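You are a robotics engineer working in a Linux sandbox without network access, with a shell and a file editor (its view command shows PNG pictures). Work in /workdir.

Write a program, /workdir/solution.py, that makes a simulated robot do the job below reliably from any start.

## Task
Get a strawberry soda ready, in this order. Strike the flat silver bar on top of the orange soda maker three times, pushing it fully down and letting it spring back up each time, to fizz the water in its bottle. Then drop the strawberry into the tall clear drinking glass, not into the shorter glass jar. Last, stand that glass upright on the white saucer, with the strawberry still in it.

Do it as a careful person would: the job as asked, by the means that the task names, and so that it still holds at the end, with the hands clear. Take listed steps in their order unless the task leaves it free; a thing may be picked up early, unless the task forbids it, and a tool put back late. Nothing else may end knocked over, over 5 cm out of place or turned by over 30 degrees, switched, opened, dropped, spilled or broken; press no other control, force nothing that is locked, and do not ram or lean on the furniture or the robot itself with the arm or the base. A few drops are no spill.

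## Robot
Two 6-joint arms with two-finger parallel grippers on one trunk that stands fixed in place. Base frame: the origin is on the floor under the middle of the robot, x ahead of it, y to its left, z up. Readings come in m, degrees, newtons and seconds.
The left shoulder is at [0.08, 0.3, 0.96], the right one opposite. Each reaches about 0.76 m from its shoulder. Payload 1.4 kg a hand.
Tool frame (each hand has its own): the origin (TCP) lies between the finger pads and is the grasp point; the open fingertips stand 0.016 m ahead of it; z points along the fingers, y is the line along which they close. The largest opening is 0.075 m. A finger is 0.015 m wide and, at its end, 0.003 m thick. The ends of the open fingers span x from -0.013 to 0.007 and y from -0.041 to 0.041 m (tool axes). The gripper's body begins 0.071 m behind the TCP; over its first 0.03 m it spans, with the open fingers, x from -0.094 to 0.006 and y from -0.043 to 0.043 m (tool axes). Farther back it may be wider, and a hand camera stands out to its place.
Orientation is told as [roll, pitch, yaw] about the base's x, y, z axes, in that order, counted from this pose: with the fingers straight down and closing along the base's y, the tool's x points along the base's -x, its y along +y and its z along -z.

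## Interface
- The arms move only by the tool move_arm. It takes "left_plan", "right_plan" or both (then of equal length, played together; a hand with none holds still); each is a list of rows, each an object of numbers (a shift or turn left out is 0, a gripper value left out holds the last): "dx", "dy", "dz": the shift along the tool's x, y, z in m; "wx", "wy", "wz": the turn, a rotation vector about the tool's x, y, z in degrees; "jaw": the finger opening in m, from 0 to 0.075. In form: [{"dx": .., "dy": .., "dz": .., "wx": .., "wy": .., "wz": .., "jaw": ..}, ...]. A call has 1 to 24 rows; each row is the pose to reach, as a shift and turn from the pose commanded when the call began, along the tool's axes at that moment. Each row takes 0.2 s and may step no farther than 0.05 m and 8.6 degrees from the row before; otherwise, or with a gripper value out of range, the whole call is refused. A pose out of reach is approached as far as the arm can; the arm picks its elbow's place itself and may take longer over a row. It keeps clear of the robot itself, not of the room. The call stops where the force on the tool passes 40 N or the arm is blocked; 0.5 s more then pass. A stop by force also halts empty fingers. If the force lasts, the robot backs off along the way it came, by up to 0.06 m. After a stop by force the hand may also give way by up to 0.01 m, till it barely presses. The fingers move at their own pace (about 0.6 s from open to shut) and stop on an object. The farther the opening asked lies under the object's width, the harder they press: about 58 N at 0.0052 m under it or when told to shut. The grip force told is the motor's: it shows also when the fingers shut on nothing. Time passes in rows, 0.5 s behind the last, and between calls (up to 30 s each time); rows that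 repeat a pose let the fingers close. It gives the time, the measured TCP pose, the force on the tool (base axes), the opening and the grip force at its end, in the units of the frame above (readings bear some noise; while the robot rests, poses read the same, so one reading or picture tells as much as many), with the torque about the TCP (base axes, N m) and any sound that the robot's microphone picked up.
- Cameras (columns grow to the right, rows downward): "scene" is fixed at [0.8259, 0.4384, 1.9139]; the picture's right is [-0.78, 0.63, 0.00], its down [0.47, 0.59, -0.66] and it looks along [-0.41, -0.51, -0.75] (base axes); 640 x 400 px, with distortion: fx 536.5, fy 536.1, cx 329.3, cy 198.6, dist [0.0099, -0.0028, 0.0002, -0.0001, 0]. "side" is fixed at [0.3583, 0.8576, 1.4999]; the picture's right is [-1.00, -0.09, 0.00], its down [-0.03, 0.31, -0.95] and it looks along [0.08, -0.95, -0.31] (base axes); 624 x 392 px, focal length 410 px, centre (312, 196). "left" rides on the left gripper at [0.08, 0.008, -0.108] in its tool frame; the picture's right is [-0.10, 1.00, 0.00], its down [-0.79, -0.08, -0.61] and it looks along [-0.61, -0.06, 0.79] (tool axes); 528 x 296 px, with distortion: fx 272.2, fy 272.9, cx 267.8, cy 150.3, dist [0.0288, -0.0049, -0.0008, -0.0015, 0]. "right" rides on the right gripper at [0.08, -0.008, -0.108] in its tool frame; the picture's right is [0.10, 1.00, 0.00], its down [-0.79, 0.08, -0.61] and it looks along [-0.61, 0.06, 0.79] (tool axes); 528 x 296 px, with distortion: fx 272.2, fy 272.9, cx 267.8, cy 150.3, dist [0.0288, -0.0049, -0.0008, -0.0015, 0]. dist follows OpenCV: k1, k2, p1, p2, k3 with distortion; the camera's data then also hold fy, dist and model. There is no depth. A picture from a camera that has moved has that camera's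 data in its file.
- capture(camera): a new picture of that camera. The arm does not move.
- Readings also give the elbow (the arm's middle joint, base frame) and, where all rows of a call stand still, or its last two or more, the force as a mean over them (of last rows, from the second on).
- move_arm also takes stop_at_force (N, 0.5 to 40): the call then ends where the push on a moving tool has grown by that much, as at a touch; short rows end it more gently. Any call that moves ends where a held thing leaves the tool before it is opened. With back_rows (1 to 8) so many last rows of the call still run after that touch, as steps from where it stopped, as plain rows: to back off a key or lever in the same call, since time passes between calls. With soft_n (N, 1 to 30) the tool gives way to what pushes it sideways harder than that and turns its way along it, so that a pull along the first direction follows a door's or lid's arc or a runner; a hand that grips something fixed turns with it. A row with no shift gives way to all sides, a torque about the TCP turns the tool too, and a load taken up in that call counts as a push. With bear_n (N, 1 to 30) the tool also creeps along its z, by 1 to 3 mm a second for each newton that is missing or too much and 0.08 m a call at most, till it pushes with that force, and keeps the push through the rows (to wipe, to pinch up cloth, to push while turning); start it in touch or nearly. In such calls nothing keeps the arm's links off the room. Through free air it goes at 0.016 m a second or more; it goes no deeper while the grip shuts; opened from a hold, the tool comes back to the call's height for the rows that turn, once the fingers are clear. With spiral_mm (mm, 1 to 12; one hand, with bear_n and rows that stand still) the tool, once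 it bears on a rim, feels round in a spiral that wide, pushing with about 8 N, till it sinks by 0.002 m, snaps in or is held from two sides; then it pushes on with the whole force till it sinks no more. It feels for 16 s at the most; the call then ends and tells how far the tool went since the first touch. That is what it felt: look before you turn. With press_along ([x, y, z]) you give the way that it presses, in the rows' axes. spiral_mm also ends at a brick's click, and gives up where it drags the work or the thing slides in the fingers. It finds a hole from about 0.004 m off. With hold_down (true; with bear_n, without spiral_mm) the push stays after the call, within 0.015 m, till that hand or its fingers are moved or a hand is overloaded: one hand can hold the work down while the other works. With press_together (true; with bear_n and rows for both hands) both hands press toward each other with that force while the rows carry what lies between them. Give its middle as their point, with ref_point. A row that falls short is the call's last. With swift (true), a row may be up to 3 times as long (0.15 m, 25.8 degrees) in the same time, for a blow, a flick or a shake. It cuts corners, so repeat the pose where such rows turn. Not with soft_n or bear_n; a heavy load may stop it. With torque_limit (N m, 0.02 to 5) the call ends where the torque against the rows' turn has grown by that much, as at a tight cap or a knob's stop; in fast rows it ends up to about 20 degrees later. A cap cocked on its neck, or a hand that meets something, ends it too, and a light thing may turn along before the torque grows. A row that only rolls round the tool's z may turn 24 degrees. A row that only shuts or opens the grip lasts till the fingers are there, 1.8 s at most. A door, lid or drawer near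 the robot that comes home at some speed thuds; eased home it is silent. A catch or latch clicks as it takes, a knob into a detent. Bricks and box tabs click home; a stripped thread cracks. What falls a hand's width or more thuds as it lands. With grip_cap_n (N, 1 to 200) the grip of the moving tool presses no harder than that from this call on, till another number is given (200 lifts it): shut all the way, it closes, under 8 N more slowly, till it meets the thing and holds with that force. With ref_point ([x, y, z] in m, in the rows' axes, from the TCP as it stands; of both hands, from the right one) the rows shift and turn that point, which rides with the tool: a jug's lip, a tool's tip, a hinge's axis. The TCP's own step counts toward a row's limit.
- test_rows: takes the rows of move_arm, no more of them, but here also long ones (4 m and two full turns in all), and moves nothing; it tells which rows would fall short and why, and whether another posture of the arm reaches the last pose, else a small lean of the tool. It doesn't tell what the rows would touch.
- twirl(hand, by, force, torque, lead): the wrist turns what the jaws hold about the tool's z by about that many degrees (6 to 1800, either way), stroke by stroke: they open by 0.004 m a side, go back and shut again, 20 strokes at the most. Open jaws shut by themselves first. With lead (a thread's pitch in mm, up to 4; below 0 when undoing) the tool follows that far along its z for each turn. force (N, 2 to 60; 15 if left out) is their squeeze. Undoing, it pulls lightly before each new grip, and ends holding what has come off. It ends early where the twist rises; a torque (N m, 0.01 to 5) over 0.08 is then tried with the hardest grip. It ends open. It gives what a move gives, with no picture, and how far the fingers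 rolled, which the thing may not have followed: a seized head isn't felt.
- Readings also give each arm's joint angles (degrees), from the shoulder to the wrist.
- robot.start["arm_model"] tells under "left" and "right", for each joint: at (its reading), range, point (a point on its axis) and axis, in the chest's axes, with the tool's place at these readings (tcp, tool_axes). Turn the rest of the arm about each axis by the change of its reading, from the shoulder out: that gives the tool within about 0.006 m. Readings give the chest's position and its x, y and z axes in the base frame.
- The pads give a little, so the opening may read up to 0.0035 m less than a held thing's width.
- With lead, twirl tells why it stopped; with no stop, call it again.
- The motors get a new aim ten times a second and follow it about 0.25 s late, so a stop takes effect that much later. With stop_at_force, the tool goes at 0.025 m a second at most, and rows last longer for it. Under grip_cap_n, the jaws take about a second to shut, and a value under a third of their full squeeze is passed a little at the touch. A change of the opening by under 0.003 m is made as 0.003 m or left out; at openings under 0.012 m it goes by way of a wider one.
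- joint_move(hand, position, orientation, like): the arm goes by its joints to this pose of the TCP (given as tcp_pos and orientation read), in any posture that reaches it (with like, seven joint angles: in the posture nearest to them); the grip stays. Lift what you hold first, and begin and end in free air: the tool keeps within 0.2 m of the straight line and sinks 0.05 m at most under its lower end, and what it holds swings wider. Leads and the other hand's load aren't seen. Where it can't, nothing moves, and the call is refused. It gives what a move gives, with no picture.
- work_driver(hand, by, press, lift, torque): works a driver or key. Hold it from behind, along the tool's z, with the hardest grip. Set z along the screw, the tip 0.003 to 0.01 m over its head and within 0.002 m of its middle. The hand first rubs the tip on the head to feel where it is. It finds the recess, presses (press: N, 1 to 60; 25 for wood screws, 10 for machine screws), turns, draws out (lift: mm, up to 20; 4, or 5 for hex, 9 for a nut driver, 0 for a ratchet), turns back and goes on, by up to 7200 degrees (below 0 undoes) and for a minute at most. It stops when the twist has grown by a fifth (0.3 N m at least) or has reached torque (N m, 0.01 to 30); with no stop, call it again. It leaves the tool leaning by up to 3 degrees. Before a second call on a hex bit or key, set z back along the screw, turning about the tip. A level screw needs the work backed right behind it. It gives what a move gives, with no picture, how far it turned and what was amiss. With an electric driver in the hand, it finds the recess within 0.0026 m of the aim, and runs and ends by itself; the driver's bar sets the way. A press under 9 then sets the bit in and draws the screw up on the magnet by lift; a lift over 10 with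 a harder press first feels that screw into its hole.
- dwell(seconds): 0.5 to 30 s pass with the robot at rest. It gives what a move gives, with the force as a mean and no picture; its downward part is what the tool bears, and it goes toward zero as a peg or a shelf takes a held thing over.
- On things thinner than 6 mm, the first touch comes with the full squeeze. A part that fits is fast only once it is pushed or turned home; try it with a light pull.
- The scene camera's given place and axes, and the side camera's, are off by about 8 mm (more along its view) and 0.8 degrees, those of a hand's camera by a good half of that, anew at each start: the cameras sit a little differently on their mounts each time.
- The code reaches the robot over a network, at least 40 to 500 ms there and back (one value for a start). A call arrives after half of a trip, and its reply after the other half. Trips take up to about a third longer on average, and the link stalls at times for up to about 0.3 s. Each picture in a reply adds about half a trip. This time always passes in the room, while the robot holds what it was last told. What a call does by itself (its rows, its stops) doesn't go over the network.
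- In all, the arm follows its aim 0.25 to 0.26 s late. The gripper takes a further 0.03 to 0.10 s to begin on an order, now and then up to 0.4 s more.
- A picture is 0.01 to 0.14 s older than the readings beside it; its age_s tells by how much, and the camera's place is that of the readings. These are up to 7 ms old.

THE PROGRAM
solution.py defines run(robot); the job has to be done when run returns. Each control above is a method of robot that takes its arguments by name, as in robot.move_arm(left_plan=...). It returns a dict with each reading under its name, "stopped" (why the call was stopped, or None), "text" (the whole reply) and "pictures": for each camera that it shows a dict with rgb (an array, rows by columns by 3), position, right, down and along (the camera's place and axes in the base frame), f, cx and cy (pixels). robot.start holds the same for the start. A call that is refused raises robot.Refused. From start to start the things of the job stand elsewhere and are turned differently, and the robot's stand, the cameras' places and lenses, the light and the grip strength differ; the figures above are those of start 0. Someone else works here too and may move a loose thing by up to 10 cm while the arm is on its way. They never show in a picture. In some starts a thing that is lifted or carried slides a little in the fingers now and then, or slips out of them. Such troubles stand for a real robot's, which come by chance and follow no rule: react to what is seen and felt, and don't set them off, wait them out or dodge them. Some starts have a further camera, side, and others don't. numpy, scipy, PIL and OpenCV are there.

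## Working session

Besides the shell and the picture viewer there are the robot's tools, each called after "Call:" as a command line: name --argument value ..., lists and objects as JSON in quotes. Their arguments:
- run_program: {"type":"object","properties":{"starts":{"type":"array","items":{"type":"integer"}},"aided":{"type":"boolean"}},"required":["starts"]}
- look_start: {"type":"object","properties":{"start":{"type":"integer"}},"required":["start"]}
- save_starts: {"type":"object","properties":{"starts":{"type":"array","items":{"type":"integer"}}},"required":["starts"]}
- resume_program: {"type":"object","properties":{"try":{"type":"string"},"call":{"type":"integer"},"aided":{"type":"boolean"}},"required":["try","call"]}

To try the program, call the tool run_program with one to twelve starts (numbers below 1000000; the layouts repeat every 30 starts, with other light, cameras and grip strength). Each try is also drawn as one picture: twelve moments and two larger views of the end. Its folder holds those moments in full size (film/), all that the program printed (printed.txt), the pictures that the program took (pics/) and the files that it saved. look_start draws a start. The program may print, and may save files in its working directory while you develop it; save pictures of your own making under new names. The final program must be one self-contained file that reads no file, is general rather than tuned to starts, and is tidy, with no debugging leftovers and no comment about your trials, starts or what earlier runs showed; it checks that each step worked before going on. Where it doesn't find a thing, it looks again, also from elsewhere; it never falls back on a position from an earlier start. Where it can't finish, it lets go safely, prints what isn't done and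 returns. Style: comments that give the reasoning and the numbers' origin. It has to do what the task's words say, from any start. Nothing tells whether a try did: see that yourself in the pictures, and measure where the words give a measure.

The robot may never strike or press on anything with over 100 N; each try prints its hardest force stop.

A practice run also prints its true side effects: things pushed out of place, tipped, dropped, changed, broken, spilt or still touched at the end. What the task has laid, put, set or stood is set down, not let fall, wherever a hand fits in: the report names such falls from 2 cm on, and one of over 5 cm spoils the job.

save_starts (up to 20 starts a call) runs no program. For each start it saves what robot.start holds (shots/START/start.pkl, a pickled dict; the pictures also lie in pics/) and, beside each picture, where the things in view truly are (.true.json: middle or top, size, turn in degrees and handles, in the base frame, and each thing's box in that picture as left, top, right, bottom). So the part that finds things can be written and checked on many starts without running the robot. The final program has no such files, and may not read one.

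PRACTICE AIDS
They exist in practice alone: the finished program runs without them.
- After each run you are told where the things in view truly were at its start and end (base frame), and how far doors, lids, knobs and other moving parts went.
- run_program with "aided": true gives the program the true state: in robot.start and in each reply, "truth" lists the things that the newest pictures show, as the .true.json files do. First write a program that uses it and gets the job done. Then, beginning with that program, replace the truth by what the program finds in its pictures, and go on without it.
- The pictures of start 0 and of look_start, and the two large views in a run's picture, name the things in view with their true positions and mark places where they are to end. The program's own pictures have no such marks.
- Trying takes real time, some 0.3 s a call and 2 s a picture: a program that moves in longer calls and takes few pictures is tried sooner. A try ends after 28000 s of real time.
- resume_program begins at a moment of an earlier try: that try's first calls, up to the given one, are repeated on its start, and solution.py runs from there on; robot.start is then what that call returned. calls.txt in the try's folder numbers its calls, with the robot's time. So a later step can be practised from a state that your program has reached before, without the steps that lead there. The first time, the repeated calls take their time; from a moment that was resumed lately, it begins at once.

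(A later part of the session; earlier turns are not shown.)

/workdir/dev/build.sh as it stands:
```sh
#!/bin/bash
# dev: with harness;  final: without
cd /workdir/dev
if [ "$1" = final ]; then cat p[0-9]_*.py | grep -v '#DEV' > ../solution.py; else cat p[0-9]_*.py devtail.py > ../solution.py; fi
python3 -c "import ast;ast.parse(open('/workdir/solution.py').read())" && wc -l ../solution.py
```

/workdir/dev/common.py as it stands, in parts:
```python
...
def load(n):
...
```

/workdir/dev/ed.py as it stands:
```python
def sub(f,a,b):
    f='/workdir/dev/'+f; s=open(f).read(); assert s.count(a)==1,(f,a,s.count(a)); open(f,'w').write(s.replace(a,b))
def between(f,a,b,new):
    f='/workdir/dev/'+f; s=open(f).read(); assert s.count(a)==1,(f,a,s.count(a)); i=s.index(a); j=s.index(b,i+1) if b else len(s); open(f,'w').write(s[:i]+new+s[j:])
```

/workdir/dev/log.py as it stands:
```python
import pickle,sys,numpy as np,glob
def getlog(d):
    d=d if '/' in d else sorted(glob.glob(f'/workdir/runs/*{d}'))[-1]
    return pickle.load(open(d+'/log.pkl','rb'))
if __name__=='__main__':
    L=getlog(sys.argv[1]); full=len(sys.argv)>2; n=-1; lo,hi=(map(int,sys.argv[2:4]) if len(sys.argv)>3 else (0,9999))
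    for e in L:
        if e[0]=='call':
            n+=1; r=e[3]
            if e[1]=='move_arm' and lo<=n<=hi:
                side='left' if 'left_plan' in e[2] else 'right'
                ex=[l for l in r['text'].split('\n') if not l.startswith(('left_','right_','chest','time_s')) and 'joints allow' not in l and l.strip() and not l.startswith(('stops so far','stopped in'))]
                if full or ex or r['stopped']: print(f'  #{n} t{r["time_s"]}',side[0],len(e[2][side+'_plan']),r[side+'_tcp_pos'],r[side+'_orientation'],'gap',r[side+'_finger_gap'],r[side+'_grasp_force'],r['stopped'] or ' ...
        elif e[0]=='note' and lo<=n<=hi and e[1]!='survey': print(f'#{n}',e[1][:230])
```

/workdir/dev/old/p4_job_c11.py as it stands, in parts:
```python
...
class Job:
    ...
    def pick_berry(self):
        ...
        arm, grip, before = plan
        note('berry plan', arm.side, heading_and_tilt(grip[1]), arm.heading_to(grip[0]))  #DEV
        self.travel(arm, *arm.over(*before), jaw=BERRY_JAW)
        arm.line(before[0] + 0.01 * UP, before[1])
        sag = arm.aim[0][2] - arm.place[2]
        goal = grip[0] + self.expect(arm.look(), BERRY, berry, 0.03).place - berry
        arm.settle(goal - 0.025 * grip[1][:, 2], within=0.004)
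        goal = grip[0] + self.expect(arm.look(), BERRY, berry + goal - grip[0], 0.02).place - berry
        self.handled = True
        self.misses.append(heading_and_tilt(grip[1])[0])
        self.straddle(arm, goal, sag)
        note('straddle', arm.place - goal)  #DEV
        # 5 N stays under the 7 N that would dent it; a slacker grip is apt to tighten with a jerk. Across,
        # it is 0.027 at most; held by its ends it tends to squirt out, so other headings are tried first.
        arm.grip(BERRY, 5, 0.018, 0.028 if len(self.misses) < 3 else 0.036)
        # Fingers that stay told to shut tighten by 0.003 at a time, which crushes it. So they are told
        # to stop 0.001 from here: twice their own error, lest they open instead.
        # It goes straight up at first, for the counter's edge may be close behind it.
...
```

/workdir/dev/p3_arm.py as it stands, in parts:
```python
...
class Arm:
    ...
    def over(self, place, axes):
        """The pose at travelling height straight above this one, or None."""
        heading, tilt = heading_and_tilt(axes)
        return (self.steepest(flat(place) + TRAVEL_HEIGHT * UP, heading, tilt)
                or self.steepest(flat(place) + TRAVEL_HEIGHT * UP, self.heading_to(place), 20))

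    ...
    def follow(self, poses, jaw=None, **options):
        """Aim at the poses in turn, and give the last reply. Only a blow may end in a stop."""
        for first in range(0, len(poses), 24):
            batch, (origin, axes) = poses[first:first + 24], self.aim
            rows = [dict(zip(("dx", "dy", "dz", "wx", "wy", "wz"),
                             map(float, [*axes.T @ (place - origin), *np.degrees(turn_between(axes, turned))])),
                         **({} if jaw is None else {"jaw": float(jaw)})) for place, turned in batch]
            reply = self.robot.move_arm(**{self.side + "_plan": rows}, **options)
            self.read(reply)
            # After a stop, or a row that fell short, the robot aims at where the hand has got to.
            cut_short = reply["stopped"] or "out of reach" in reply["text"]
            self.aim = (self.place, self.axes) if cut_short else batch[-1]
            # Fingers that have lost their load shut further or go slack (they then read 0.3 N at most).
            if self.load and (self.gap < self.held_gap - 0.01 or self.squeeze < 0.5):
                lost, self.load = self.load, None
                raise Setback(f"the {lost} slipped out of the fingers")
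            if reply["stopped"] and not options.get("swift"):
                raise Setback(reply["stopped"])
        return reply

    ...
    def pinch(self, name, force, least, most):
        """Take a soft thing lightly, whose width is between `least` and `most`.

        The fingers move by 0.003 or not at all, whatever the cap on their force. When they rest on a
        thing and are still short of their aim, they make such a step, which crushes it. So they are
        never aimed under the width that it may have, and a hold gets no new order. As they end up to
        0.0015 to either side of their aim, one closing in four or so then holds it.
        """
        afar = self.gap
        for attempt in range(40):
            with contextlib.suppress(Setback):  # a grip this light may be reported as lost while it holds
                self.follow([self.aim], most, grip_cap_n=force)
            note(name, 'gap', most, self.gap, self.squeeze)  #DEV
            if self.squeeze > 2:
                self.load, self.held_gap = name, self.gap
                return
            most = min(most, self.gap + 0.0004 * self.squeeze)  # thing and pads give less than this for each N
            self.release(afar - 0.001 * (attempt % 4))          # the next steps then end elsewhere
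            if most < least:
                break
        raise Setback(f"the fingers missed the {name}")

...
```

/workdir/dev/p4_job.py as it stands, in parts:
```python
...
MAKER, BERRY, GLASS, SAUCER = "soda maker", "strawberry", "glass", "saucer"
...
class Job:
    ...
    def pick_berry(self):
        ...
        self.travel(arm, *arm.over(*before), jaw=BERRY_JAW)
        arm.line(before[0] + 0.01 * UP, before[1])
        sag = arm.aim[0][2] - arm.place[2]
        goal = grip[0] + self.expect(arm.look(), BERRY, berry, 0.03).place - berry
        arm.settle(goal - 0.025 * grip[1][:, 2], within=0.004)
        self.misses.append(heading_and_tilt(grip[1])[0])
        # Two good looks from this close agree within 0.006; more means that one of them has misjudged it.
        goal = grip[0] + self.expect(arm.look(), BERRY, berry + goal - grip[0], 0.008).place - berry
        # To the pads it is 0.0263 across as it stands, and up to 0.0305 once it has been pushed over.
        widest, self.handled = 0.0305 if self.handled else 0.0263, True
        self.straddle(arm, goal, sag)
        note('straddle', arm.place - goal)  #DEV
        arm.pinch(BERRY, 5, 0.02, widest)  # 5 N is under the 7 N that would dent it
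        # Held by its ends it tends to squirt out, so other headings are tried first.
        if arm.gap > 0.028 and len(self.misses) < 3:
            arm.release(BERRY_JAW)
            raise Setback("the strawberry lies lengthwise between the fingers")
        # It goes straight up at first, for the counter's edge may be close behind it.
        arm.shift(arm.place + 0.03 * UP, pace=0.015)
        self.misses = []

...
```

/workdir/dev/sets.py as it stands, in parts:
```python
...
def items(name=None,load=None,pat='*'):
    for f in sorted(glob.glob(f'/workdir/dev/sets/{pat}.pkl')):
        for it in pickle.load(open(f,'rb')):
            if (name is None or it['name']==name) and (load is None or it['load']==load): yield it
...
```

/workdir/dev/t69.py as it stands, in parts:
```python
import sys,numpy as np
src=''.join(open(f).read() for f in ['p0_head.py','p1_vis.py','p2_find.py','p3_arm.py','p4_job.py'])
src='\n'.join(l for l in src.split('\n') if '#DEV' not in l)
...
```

```bash
cd /workdir/dev; sed -n 420,650p p4_job.py; cat p0_head.py; cat rig30.py; cat t102.py; cat summ.py
```

```text
            if self.see_berry_in(*self.inspect(GLASS)):
                return True
            self.pick_berry()
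            arm = self.working
        try:
            self.release_berry(arm)
        finally:
            self.places[BERRY] = flat(arm.place) + COUNTER * UP  # whether it was let go or slipped out
        return False

    # The glass

    def glass_poses(self, arm, foot):
        """The best (gripping pose, pose before it) for a glass that stands or is to stand here, or None."""
        best, least = None, np.inf
        for swerve, tilt in itertools.product(range(-60, 61, 10), (50, 55, 60)):
            heading = arm.heading_to(foot) + swerve
            grip = foot + GLASS_WAIST * UP, attitude(heading, tilt)
            before = grip[0] - 0.065 * toward(heading), grip[1]
            cost = abs(swerve - self.swerve) / 40 + abs(tilt - 55) / 10
            # Sagging under the glass, the hand is aimed up to 0.025 higher than it carries.
            if cost > least or not (arm.reaches(grip[0] + (CARRY_LIFT + 0.025) * UP, grip[1])
                                    and arm.reaches(*before) and arm.over(*before)):
                continue
            room = self.clearance(arm, [grip, before], WIDE_OPEN, foot, SAUCER)
            cost += 100 * max(0.02 - room, 0)
            if room > 0.002 and cost < least:
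                best, least = (grip, before), cost
        return best

    def carrier(self, goal):
        """The arm that takes the glass there with the least stretch, and its heading there; or None."""
        glass = self.places[GLASS]
        for arm in sorted(self.arms, key=lambda arm: max(apart(arm.base, glass), apart(arm.base, goal))):
            poses = self.glass_poses(arm, glass) and self.glass_poses(arm, goal)
            if poses:
                return arm, heading_and_tilt(poses[0][1])[0]
        return None

    def sight_saucer(self, arm, heading):
        """See the saucer from about the pose that will stand the glass on it, where the arm errs alike."""
        planned = self.places[SAUCER]
        saucer, _ = self.inspect(SAUCER, arm)
        if apart(saucer.place, planned) > 0.04:
            raise Setback("the saucer isn't where it was")
        for back, swerve in itertools.product((0.075, 0.115), (0, -15, 15, -30, 30)):
            # Any closer or higher, and the saucer leaves the picture.
            low = (saucer.place - back * toward(heading + swerve) + (GLASS_WAIST + 0.015) * UP,
                   attitude(heading + swerve, 55))
            if (arm.reaches(*low) and arm.over(*low)
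                    and self.clearance(arm, [low], WIDE_OPEN, saucer.place, GLASS) > 0.02):
                self.travel(arm, *arm.over(*low))
                arm.line(*low)
                return self.expect(arm.look(), SAUCER, saucer.place, 0.03)
        return saucer

    def grip_glass(self, arm):
        """Slide the open fingers round the glass, with 0.004 to spare a side, and shut them."""
        planned = self.inspect(GLASS, arm)[0].place
        poses = self.glass_poses(arm, planned)
        if poses is None:
            raise Setback("the glass is out of this arm's reach")
        grip, before = poses
        self.travel(arm, *arm.over(*before))
        arm.line(before[0] + 0.005 * UP, before[1])
        self.at_glass = True
        for back in (0.055, 0.04, 0.0):
            glass = self.expect(arm.look(), GLASS, planned, 0.035)
            arm.settle(glass.point(GLASS_WAIST * UP) - back * unit(grip[0] - before[0]), within=0.0015 if back else 0.004)
        arm.grip(GLASS, 25, 0.06, 0.074)
        # The fingers have centred it between them.
        self.hold = Hold((glass.place - arm.place) @ arm.axes * [1, 0, 1], heading_and_tilt(arm.axes)[1])

    def carry_glass(self, arm, goal, heading):
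        """Lift the glass and take it over the goal, in short hops with a look before each."""
        start = flat(arm.place + arm.axes @ self.hold.foot) + self.places[GLASS][2] * UP
        # The appliances stand at the back, so it goes sideways at the nearer of the two distances.
        near, far = sorted((start, goal), key=lambda place: place[0])
        corners = np.array([start, [near[0], far[1], far[2]], goal])
        count = 2 + int(np.abs(goal - start).sum() / 0.06)
        for place, turn in zip(along(corners, count), np.linspace(heading_and_tilt(arm.axes)[0], heading, count)):
            if self.berry_in:
                self.hold.watch(arm)
            arm.settle(*self.hold.pose(place + CARRY_LIFT * UP, turn), within=0.008)
            if self.berry_in and apart(place, self.places[SAUCER]) > SAUCER_RADIUS + GLASS_RADIUS + 0.02:
                self.places[GLASS] = place  # the latest spot where it can be put down

    def lower_glass(self, arm, place, heading):
        """Bring the glass from its carrying height down onto this place."""
        if self.berry_in:
            self.hold.watch(arm)
        arm.settle(*self.hold.pose(place + 0.03 * UP, heading), within=0.003)
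        over = self.hold.pose(place + 0.015 * UP, heading)
        arm.shift(*over)
        self.touch_down(arm, *over)

    @staticmethod
    def touch_down(arm, over, axes):
        """Sink straight down from this pose till what is under the glass has taken its weight."""
        # The glass weighs the hand down by up to 0.02, so the aim goes on that far after the touch.
        sag = arm.aim[0][2] - arm.place[2]
        for _ in range(14):
            arm.shift(flat(over) + (arm.place[2] - 0.007) * UP, axes)
            note('lower', arm.place[2] - over[2] + 0.015, arm.aim[0] - arm.place, heading_and_tilt(arm.axes), arm.gap)  #DEV
            if arm.aim[0][2] - arm.place[2] < sag - 0.022:
                break

    def leave_glass(self, arm):
        arm.release(WIDE_OPEN)
        self.at_glass = False
        arm.shift(arm.place - 0.07 * toward(heading_and_tilt(arm.axes)[0]), pace=0.012)

    def stand_glass(self, arm, spot, heading):
        """Stand the held glass on a bare spot of the counter."""
        self.carry_glass(arm, spot, heading)
        self.lower_glass(arm, spot, heading)
        self.places[GLASS] = spot
        self.leave_glass(arm)

    def put_glass_aside(self):
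        """Stand the glass near the middle, where it is in nothing's way and both arms reach it."""
        for spot in self.free_spots(BERRY, SAUCER):
            carrier = self.carrier(spot)
            if carrier:
                self.grip_glass(carrier[0])
                return self.stand_glass(carrier[0], spot, carrier[1])
        raise Unfinished("no hand can get at the glass")

    def place_glass(self):
        glass, view = self.inspect(GLASS)
        if not self.see_berry_in(glass, view):
            self.persist(self.drop_berry)
            return False
        if apart(glass.place, self.places[SAUCER]) < 0.05:
            # The glass stands flat within 0.014 of the saucer's middle; beyond, it leans on the slope.
            saucer = self.spot(view, SAUCER, glass.place)
            note('on saucer?', saucer and apart(saucer.place, glass.place))  #DEV
            if saucer and apart(saucer.place, glass.place) < 0.014:
                return True
        if not any(self.glass_poses(arm, self.places[SAUCER]) for arm in self.arms):
            self.inspect(SAUCER)
            raise Setback("no hand can get at the saucer")
        carrier = self.carrier(self.places[SAUCER])
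        if carrier is None:
            self.put_glass_aside()
            return False
        arm, heading = carrier
        saucer = self.sight_saucer(arm, heading)
        self.grip_glass(arm)
        self.carry_glass(arm, saucer.place, heading)
        self.lower_glass(arm, saucer.point(SAUCER_FLOOR * UP), heading)
        # Only this low does the camera see the saucer again, half of it and through the glass.
        self.expect(arm.look().trust(saucer), SAUCER, saucer.place, 0.018)
        self.places[GLASS] = self.places[BERRY] = saucer.place
        self.leave_glass(arm)
        return False

    # The whole

    def put_glass_back(self):
        """A glass that a setback has left in the hand goes down where that is safe, or else where it is."""
        arm = self.working
        if arm is None or arm.load != GLASS:
            return
        self.hold.setbacks += 1
        # With no berry in it to watch, a slide shows only when the glass meets the counter and stops the arm.
        if self.berry_in and self.hold.setbacks < 5:
            return self.stand_glass(arm, self.places[GLASS], heading_and_tilt(arm.axes)[0])
        self.places[GLASS] = flat(arm.place + arm.axes @ self.hold.foot) + COUNTER * UP
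        with contextlib.suppress(Setback):  # a stop on the way down means that it stands, too
            self.touch_down(arm, arm.place, arm.axes)
        self.leave_glass(arm)

    def draw_back(self):
        """A low, empty hand opens and draws back the way it came."""
        arm = self.working
        if arm is None or arm.load:
            return
        if self.at_glass:
            self.leave_glass(arm)
        elif arm.place[2] < COUNTER + GLASS_HEIGHT:
            arm.release(np.clip(arm.gap, BERRY_JAW, WIDE_OPEN))
            arm.shift(arm.place - 0.03 * arm.axes[:, 2])

    def persist(self, step):
        """Repeat a step till it sees that it is done."""
        trouble, self.swerve = "it doesn't look done", 0
        for _ in range(12):
            try:
                self.put_glass_back()
                if step():
                    return
            except Setback as setback:
                trouble = setback
                note('SETBACK', setback)  #DEV
                with contextlib.suppress(Setback):
                    self.draw_back()
        raise Unfinished(trouble)

    def finish(self):
        """Put down the berry if it is still held, and take the hands away."""
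        for arm in self.arms:
            if arm.load == BERRY:
                self.lay_berry(arm, [self.places[BERRY], *self.free_spots(GLASS, SAUCER)])
        if self.working:
            self.park()
        return True


def run(robot):
    job = Job(robot)
    steps = [("find the things", job.get_ready), ("strike the bar three times", job.fizz),
             ("drop the strawberry into the glass", job.drop_berry),
             ("stand the glass on the saucer", job.place_glass)]
    try:
        while steps:
            job.persist(steps[0][1])
            steps.pop(0)
    except (Unfinished, robot.Refused) as trouble:
        print(f"Not done: {'; '.join(name for name, _ in steps)} ({trouble}).")
    try:
        job.persist(job.finish)
    except (Unfinished, robot.Refused) as trouble:
        print(f"The hands aren't clear ({trouble}).")
"""Fizz the water, drop the strawberry into the glass, stand the glass on the saucer.

The fixed cameras only tell roughly where to look. The arms are soft and their readings are off
by up to a centimetre, so every touch is aimed from the camera on the hand that makes it.
Lengths are in m, in the base frame unless said otherwise.
"""
import contextlib
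import itertools
from dataclasses import dataclass

import cv2
import numpy as np
from scipy.spatial.transform import Rotation

UP = np.array([0.0, 0.0, 1.0])

# Sizes of the kitchen and its things, as measured.
COUNTER = 0.89
GLASS_HEIGHT, GLASS_RADIUS, GLASS_FLOOR = 0.11, 0.036, 0.008
JAR_HEIGHT = 0.085
SAUCER_HEIGHT, SAUCER_RADIUS, SAUCER_FLOOR = 0.023, 0.07, 0.005
BERRY_RADIUS = 0.0135

# Where each arm's upright first axis meets the height of its shoulder.
BASES = {"left": np.array([0.06, 0.3, 0.96]), "right": np.array([0.06, -0.3, 0.96])}


def unit(vectors):
    return vectors / (np.linalg.norm(vectors, axis=-1, keepdims=True) + 1e-12)


def flat(vector):
    return vector * [1.0, 1.0, 0.0]


def apart(a, b):
    """Distance as seen from above."""
    return np.linalg.norm(flat(a - b), axis=-1)


def spread_over(start, end, count):
    """A column of evenly spread values that keeps half a step off both ends."""
    return start + (end - start) * ((np.arange(count) + 0.5) / count)[:, None]


def in_working_area(places):
    """Ahead of the robot's stand, and no farther than a slanted hand reaches at the counter."""
    return (places[..., 0] > 0.25) & (np.minimum(*(apart(places, base) for base in BASES.values())) < 0.69)

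import collections, pickle
LOG = []
def note(*a, **k): LOG[-1].append((round(a[2] * 1000, 1), round(a[3] * 1000, 1), a[4]))
N = 70
def run(robot):
    side = min(BASES, key=lambda s: robot.start[s + '_tcp_pos'][2]); arm = Arm(robot, side); rng = np.random.default_rng(0)
    for i in range(N):
        LOG.append([])
        try: arm.pinch('b', 5, 0.02, 0.0266)
        except Setback as e: print(e); break
        if arm.gap < 24e-3: print('narrow'); break
        if i % 3 == 0: arm.release(0.075)
        arm.release(rng.uniform(0.047, 0.051))
    print(len(LOG), 'grips', sum(map(len, LOG)), 'closings', sorted(collections.Counter(map(len, LOG)).items()))
    print('force', sorted(collections.Counter(int(l[-1][2]) for l in LOG).items()))
    s = [x for l in LOG for x in l]
    print('gaps', sorted(collections.Counter(x[1] for x in s).items()))
    print('max to go in touch', sorted(round(x[1] - x[0], 1) for x in s if x[2] > 0.35)[-8:])
    print('longest', max(LOG, key=len)); print('last', LOG[-1][:12])
    pickle.dump(LOG, open('rig.pkl', 'wb'))
import sys,glob,os,numpy as np
from log import getlog
rows=[]
for d in sorted(sum([glob.glob(f'/workdir/runs/{p}_start*') for p in sys.argv[1:]],[])):
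    if not os.path.exists(d+'/log.pkl'): continue
    try: L=getlog(d)
    except Exception: continue
    calls=[e for e in L if e[0]=='call' and e[1]!='capture']; out=[]
    for p,e in zip(calls,calls[1:]):
        if e[1]=='move_arm' and e[2].get('grip_cap_n')==5:
            s='left' if 'left_plan' in e[2] else 'right'; r=e[3]
            out.append(f"{p[3][s+'_finger_gap']*1000:.1f}>{e[2][s+'_plan'][0]['jaw']*1000:.1f}:{r[s+'_finger_gap']*1000:.1f}/{r[s+'_grasp_force']}[{r['time_s']-p[3]['time_s']:.1f}]")
    print(d.split('/')[-1],*out[:7])
import sys,glob,re,os
from log import *
for d in sorted(glob.glob(f'/workdir/runs/{sys.argv[1]}_*'),key=lambda d:int(d.split('start')[-1])):
    if not os.path.exists(d+'/log.pkl'): continue
    L=getlog(d); n=-1; out=[]; lev=[]; T={}; hist={}
    for e in L:
        if e[0]=='call':
            n+=1; r=e[3]
            for t in r.get('truth',[]):
                if t['name'] in('water glass','saucer','strawberry'):
                    c=np.array(t['centre']); h=hist.setdefault(t['name'],[(n,c)])
                    if np.linalg.norm(c-h[-1][1])>0.0025: h.append((n,c))
            if r.get('stopped'): out.append(f'#{n} STOP '+re.sub(r'.*hand\): |;.*|\(the read.*','',r['stopped'])[:60])
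        elif e[0]=='note':
            s=e[1]
            if s.startswith(('strike','deeper')): lev.append(s.split()[-1][:3])
            if s.startswith(('RESCUE','SETBACK','glass gap','on saucer','strawberry gap')): out.append(f'#{n} '+s[:50])
    g=hist['water glass']; s=hist['saucer']
    pre=[(k,((c-g[0][1])*1000).round().astype(int).tolist()) for k,c in g[1:] if np.linalg.norm(c-g[0][1])<0.03 and abs(c[2]-g[0][1][2])<0.004][:3]
    print(d.split('/')[-1],n,'calls; lever',' '.join(lev),'| final',((g[-1][1]-s[-1][1])*1000).round().astype(int).tolist(),'nudged',pre,'\n   ','; '.join(out)[:700], open(d+'/printed.txt').read().strip().replace('\n',' ')[-200:])
```

```bash
cd /workdir/runs; ls -d 11*; head -c 5000 114_start38/printed.txt
```

```text
110_start38
111_start38
112_start38
113_start38
114_start38
70 grips 649 closings [(1, 3), (2, 2), (3, 6), (4, 7), (5, 6), (6, 7), (7, 6), (8, 4), (9, 2), (10, 3), (11, 5), (14, 2), (15, 3), (16, 4), (17, 2), (18, 2), (19, 1), (20, 1), (21, 1), (24, 1), (25, 1), (31, 1)]
force [(2, 67), (3, 3)]
gaps [(25.3, 13), (25.5, 15), (25.7, 56), (25.8, 60), (26.0, 30), (26.2, 88), (26.4, 55), (26.5, 46), (26.7, 32), (26.9, 58), (27.0, 62), (27.2, 23), (27.4, 24), (27.5, 29), (27.7, 13), (27.9, 32), (28.1, 13)]
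max to go in touch [0.1, 0.1, 0.1, 0.1, 0.2, 0.2, 0.2, 0.3]
longest [(26.6, 27.0, 0.0), (26.6, 27.0, 0.1), (26.6, 28.1, 0.0), (26.6, 28.1, 0.1), (26.6, 27.2, 0.0), (26.6, 27.2, 0.0), (26.6, 26.4, 1.0), (26.6, 27.4, 0.1), (26.6, 26.4, 0.8), (26.6, 27.4, 0.0), (26.6, 26.5, 0.5), (26.6, 25.8, 1.6), (26.4, 27.0, 0.0), (26.4, 26.2, 1.3), (26.4, 26.4, 0.9), (26.4, 27.4, 0.1), (26.4, 26.4, 0.1), (26.4, 27.4, 0.0), (26.4, 26.4, 0.5), (26.4, 25.8, 1.9), (26.4, 26.9, 0.1), (26.4, 26.9, 0.0), (26.4, 27.9, 0.1), (26.4, 27.9, 0.0), (26.4, 26.9, 0.0), (26.4, 26.7, 0.1), (26.4, 27.7, 0.0), (26.4, 26.7, 0.1), (26.4, 26.0, 2.0), (26.4, 27.0, 0.0), (26.4, 25.5, 2.6)]
last [(26.6, 27.4, 0.1), (26.6, 27.5, 0.0), (26.6, 26.5, 0.6), (26.6, 27.5, 0.0), (26.6, 27.5, 0.0), (26.6, 27.5, 0.1), (26.6, 26.5, 0.7), (26.6, 25.8, 1.4), (26.4, 26.9, 0.0), (26.4, 25.3, 2.7)]
```

```bash
cd /workdir/runs/114_start38; ls; python3 - <<'E'
import pickle,collections,numpy as np
L=pickle.load(open('rig.pkl','rb'))
s=[x for l in L for x in l]
d=collections.defaultdict(list)
for m,g,f in s: d[g].append(f)
for g in sorted(d): print(g,len(d[g]),np.mean(d[g]).round(2),np.std(d[g]).round(2),min(d[g]),max(d[g]))
d=collections.defaultdict(list)
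for m,g,f in s: d[m].append(g)
for m in sorted(d): print(m,len(d[m]),sorted(collections.Counter(d[m]).items()))
for th in (1.2,1.4,1.5,1.6,1.8,2):
    n=[next(i+1 for i,x in enumerate(l) if x[2]>th or i==len(l)-1) for l in L]
    print(th,np.mean(n),max(n))
E
```

```text
calls.txt
film
film.png
printed.txt
rig.pkl
solution.py
25.3 13 2.75 0.33 2.1 3.4
25.5 15 2.39 0.26 1.8 2.7
25.7 56 2.11 0.33 1.3 2.9
25.8 60 1.58 0.33 0.9 2.3
26.0 30 1.44 0.3 1.0 2.1
26.2 88 1.09 0.34 0.3 1.8
26.4 55 0.75 0.3 0.1 1.4
26.5 46 0.45 0.35 0.0 1.5
26.7 32 0.07 0.09 0.0 0.5
26.9 58 0.06 0.06 0.0 0.2
27.0 62 0.05 0.06 0.0 0.2
27.2 23 0.06 0.06 0.0 0.2
27.4 24 0.08 0.05 0.0 0.2
27.5 29 0.06 0.06 0.0 0.2
27.7 13 0.05 0.05 0.0 0.1
27.9 32 0.07 0.06 0.0 0.2
28.1 13 0.05 0.05 0.0 0.1
26.2 46 [(25.3, 5), (25.5, 2), (25.7, 6), (25.8, 3), (26.0, 1), (26.2, 7), (26.4, 3), (26.5, 2), (26.7, 6), (26.9, 1), (27.0, 4), (27.2, 1), (27.4, 1), (27.5, 3), (27.7, 1)]
26.3 19 [(25.3, 2), (25.5, 2), (25.7, 3), (25.8, 1), (26.0, 2), (26.2, 4), (26.7, 2), (27.0, 1), (27.7, 2)]
26.4 191 [(25.3, 6), (25.5, 5), (25.7, 19), (25.8, 13), (26.0, 6), (26.2, 24), (26.4, 21), (26.5, 14), (26.7, 10), (26.9, 26), (27.0, 14), (27.2, 8), (27.4, 8), (27.5, 3), (27.7, 3), (27.9, 11)]
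26.5 92 [(25.5, 5), (25.7, 11), (25.8, 11), (26.0, 6), (26.2, 15), (26.4, 9), (26.5, 4), (26.7, 5), (26.9, 6), (27.0, 4), (27.2, 4), (27.4, 2), (27.5, 3), (27.9, 7)]
26.6 301 [(25.5, 1), (25.7, 17), (25.8, 32), (26.0, 15), (26.2, 38), (26.4, 22), (26.5, 26), (26.7, 9), (26.9, 25), (27.0, 39), (27.2, 10), (27.4, 13), (27.5, 20), (27.7, 7), (27.9, 14), (28.1, 13)]
1.2 3.742857142857143 14
1.4 4.5285714285714285 19
1.5 5.1 19
1.6 6.385714285714286 20
1.8 7.857142857142857 25
2 9.271428571428572 31
```

```bash
cd /workdir/dev; cat > t103.py <<'E'
import sys,glob,os,numpy as np
from log import getlog
out=[]
for d in sorted(glob.glob('/workdir/runs/*_start*')):
    n=int(d.split('/')[-1][:3])
    if n<30 or not os.path.exists(d+'/log.pkl'): continue
    try: L=getlog(d)
    except Exception: continue
    calls=[e for e in L if e[0]=='call' and e[1]!='capture']
    cl=[e for e in calls if e[1]=='move_arm' and e[2].get('grip_cap_n')==5]
    if len(cl)>12: continue
    for e in cl:
        s='left' if 'left_plan' in e[2] else 'right'; r=e[3]
        g,f=r[s+'_finger_gap']*1000,r[s+'_grasp_force']
        if f>0.9:
            out.append((d.split('/')[-1],round(g,1),f,round(g+f/1.92,1))); break
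import collections
print(len(out))
print(sorted(collections.Counter(o[3] for o in out).items()))
print([o for o in out if o[3]>27.2 or o[3]<25.8])
E
timeout 550 python3 t103.py
```

```text
50
[(23.6, 1), (23.7, 1), (24.3, 1), (24.6, 1), (24.9, 1), (26.5, 1), (26.7, 1), (26.8, 3), (26.9, 2), (27.0, 6), (27.1, 3), (27.2, 7), (27.3, 4), (27.4, 6), (27.5, 5), (27.7, 1), (27.8, 1), (28.3, 1), (29.0, 1), (30.3, 1), (30.8, 1), (30.9, 1)]
[('051_start57', 24.5, 5.6, 27.4), ('051_start58', 23.8, 13.6, 30.9), ('051_start59', 24.7, 5.2, 27.4), ('051_start62', 24.3, 7.6, 28.3), ('051_start72', 24.9, 4.7, 27.3), ('055_start36', 25.0, 4.6, 27.4), ('055_start40', 24.2, 9.3, 29.0), ('055_start41', 24.9, 4.6, 27.3), ('055_start43', 24.6, 5.3, 27.4), ('060_start63', 24.8, 4.9, 27.4), ('060_start64', 20.8, 6.8, 24.3), ('060_start65', 24.8, 4.8, 27.3), ('060_start67', 24.6, 5.5, 27.5), ('060_start69', 23.7, 12.6, 30.3), ('060_start70', 23.7, 13.6, 30.8), ('078_start18', 25.0, 5.4, 27.8), ('078_start26', 24.9, 4.8, 27.4), ('078_start38', 21.9, 3.5, 23.7), ('095_start38', 22.4, 2.4, 23.6), ('095_start50', 24.8, 5.2, 27.5), ('095_start52', 24.2, 1.3, 24.9), ('095_start66', 24.9, 5.3, 27.7), ('095_start71', 24.9, 4.9, 27.5), ('095_start73', 24.8, 5.1, 27.5), ('095_start74', 25.0, 4.5, 27.3), ('095_start75', 23.5, 2.2, 24.6), ('108_start41', 24.9, 5.0, 27.5)]
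```

```bash
cd /workdir/dev; cp p3_arm.py old/p3_arm_c14.py; cp p4_job.py old/p4_job_c14.py; python3 - <<'E'
from ed import *
sub('p3_arm.py','''        never aimed under the width that it may have, and a hold gets no new order. As they end up to
        0.0015 to either side of their aim, one closing in four or so then holds it.
''','''        never aimed under the width that it may have, and a hold gets no new order. As they end up to
        0.0015 to either side of their aim, the closings narrow that width down, till one of them holds.
''')
sub('p3_arm.py','for attempt in range(40):','for attempt in range(80):')
sub('p3_arm.py','self.squeeze < 0.5):','self.squeeze < 0.4):')
sub('p4_job.py','''        # To the pads it is 0.0263 across as it stands, and up to 0.0305 once it has been pushed over.
        widest, self.handled = 0.0305 if self.handled else 0.0263, True
''','''        self.handled = True
''')
sub('p4_job.py','''        arm.pinch(BERRY, 5, 0.02, widest)  # 5 N is under the 7 N that would dent it
''','''        # It is 0.027 across and 0.0305 long, and 5 N is under the 7 N that would dent it.
        arm.pinch(BERRY, 5, 0.02, 0.0305)
''')
E
./build.sh; cat devtail.py | head -80
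```

```text
1399 ../solution.py


# ---- development harness ----
import pickle, traceback, time
_LOG = []; _T = {}
def _fmt(x):
    if isinstance(x, (float, np.floating)): return f'{x:.4f}'
    if isinstance(x, np.ndarray): return str(x.round(4).tolist())
    if isinstance(x, dict): return '{' + ', '.join(f'{k}: {_fmt(v)}' for k, v in x.items()) + '}'
    if isinstance(x, (list, tuple)): return '[' + ', '.join(map(_fmt, x)) + ']'
    return str(x)
_NAMES = {'glass': 'water glass', 'saucer': 'saucer', 'strawberry': 'strawberry', 'soda maker': 'soda maker lever'}
def note(*a, view=None, found=None):
    extra = ''
    if view is not None:
        _LOG.append(('spot', a[0], dict(eye=view.eye, picture=view.picture, open=np.packbits(view.open), doubt=view.doubt), [vars(f) for f in found], dict(_T)))
        if _NAMES.get(a[0]) in _T: extra = ' true ' + str(_T[_NAMES[a[0]]]['centre'])
    _LOG.append(('note', ' '.join(map(_fmt, a)) + extra))
def lever(): return _T.get('soda maker lever', {}).get('now')
RESCUE = False
def rescue(view, name, near, reach, found):
    if not RESCUE or name not in (GLASS, SAUCER) or _NAMES[name] not in _T: return found
    c = np.array(_T[_NAMES[name]]['centre']) - [0, 0, 0.055 if name == GLASS else 0.012]
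    good = bool(found) and found[0].score >= ENOUGH[name] * max(found[0].share, 0.5)
    if good and apart(found[0].place, c) < 0.04: return found
    if apart(c, near) > 0.04:
        if good: note('RESCUE false', name)
        return []
    note('RESCUE', name); found = FINDERS[name](view, c, 0.02)
    for f in found: f.score = 1
    return found
class _Robot:
    def __init__(s, r): s.r = r; s.start = r.start; s.Refused = r.Refused; s.n = 0; _LOG.append(('call', 'start', {}, r.start)); s.truth(r.start)
    def truth(s, reply): _T.update({t['name']: t for t in reply.get('truth', [])})
    def __getattr__(s, name):
        def call(**kw):
            reply = getattr(s.r, name)(**kw); s.n += 1; s.truth(reply); _LOG.append(('call', name, kw, reply))
            return reply
        return call
_run = run
def run(robot):
    t0 = time.process_time()
    try: _run(_Robot(robot))
    except Exception: print(traceback.format_exc())
    finally:
        print('cpu', round(time.process_time() - t0)); pickle.dump(_LOG, open('log.pkl', 'wb'))
```

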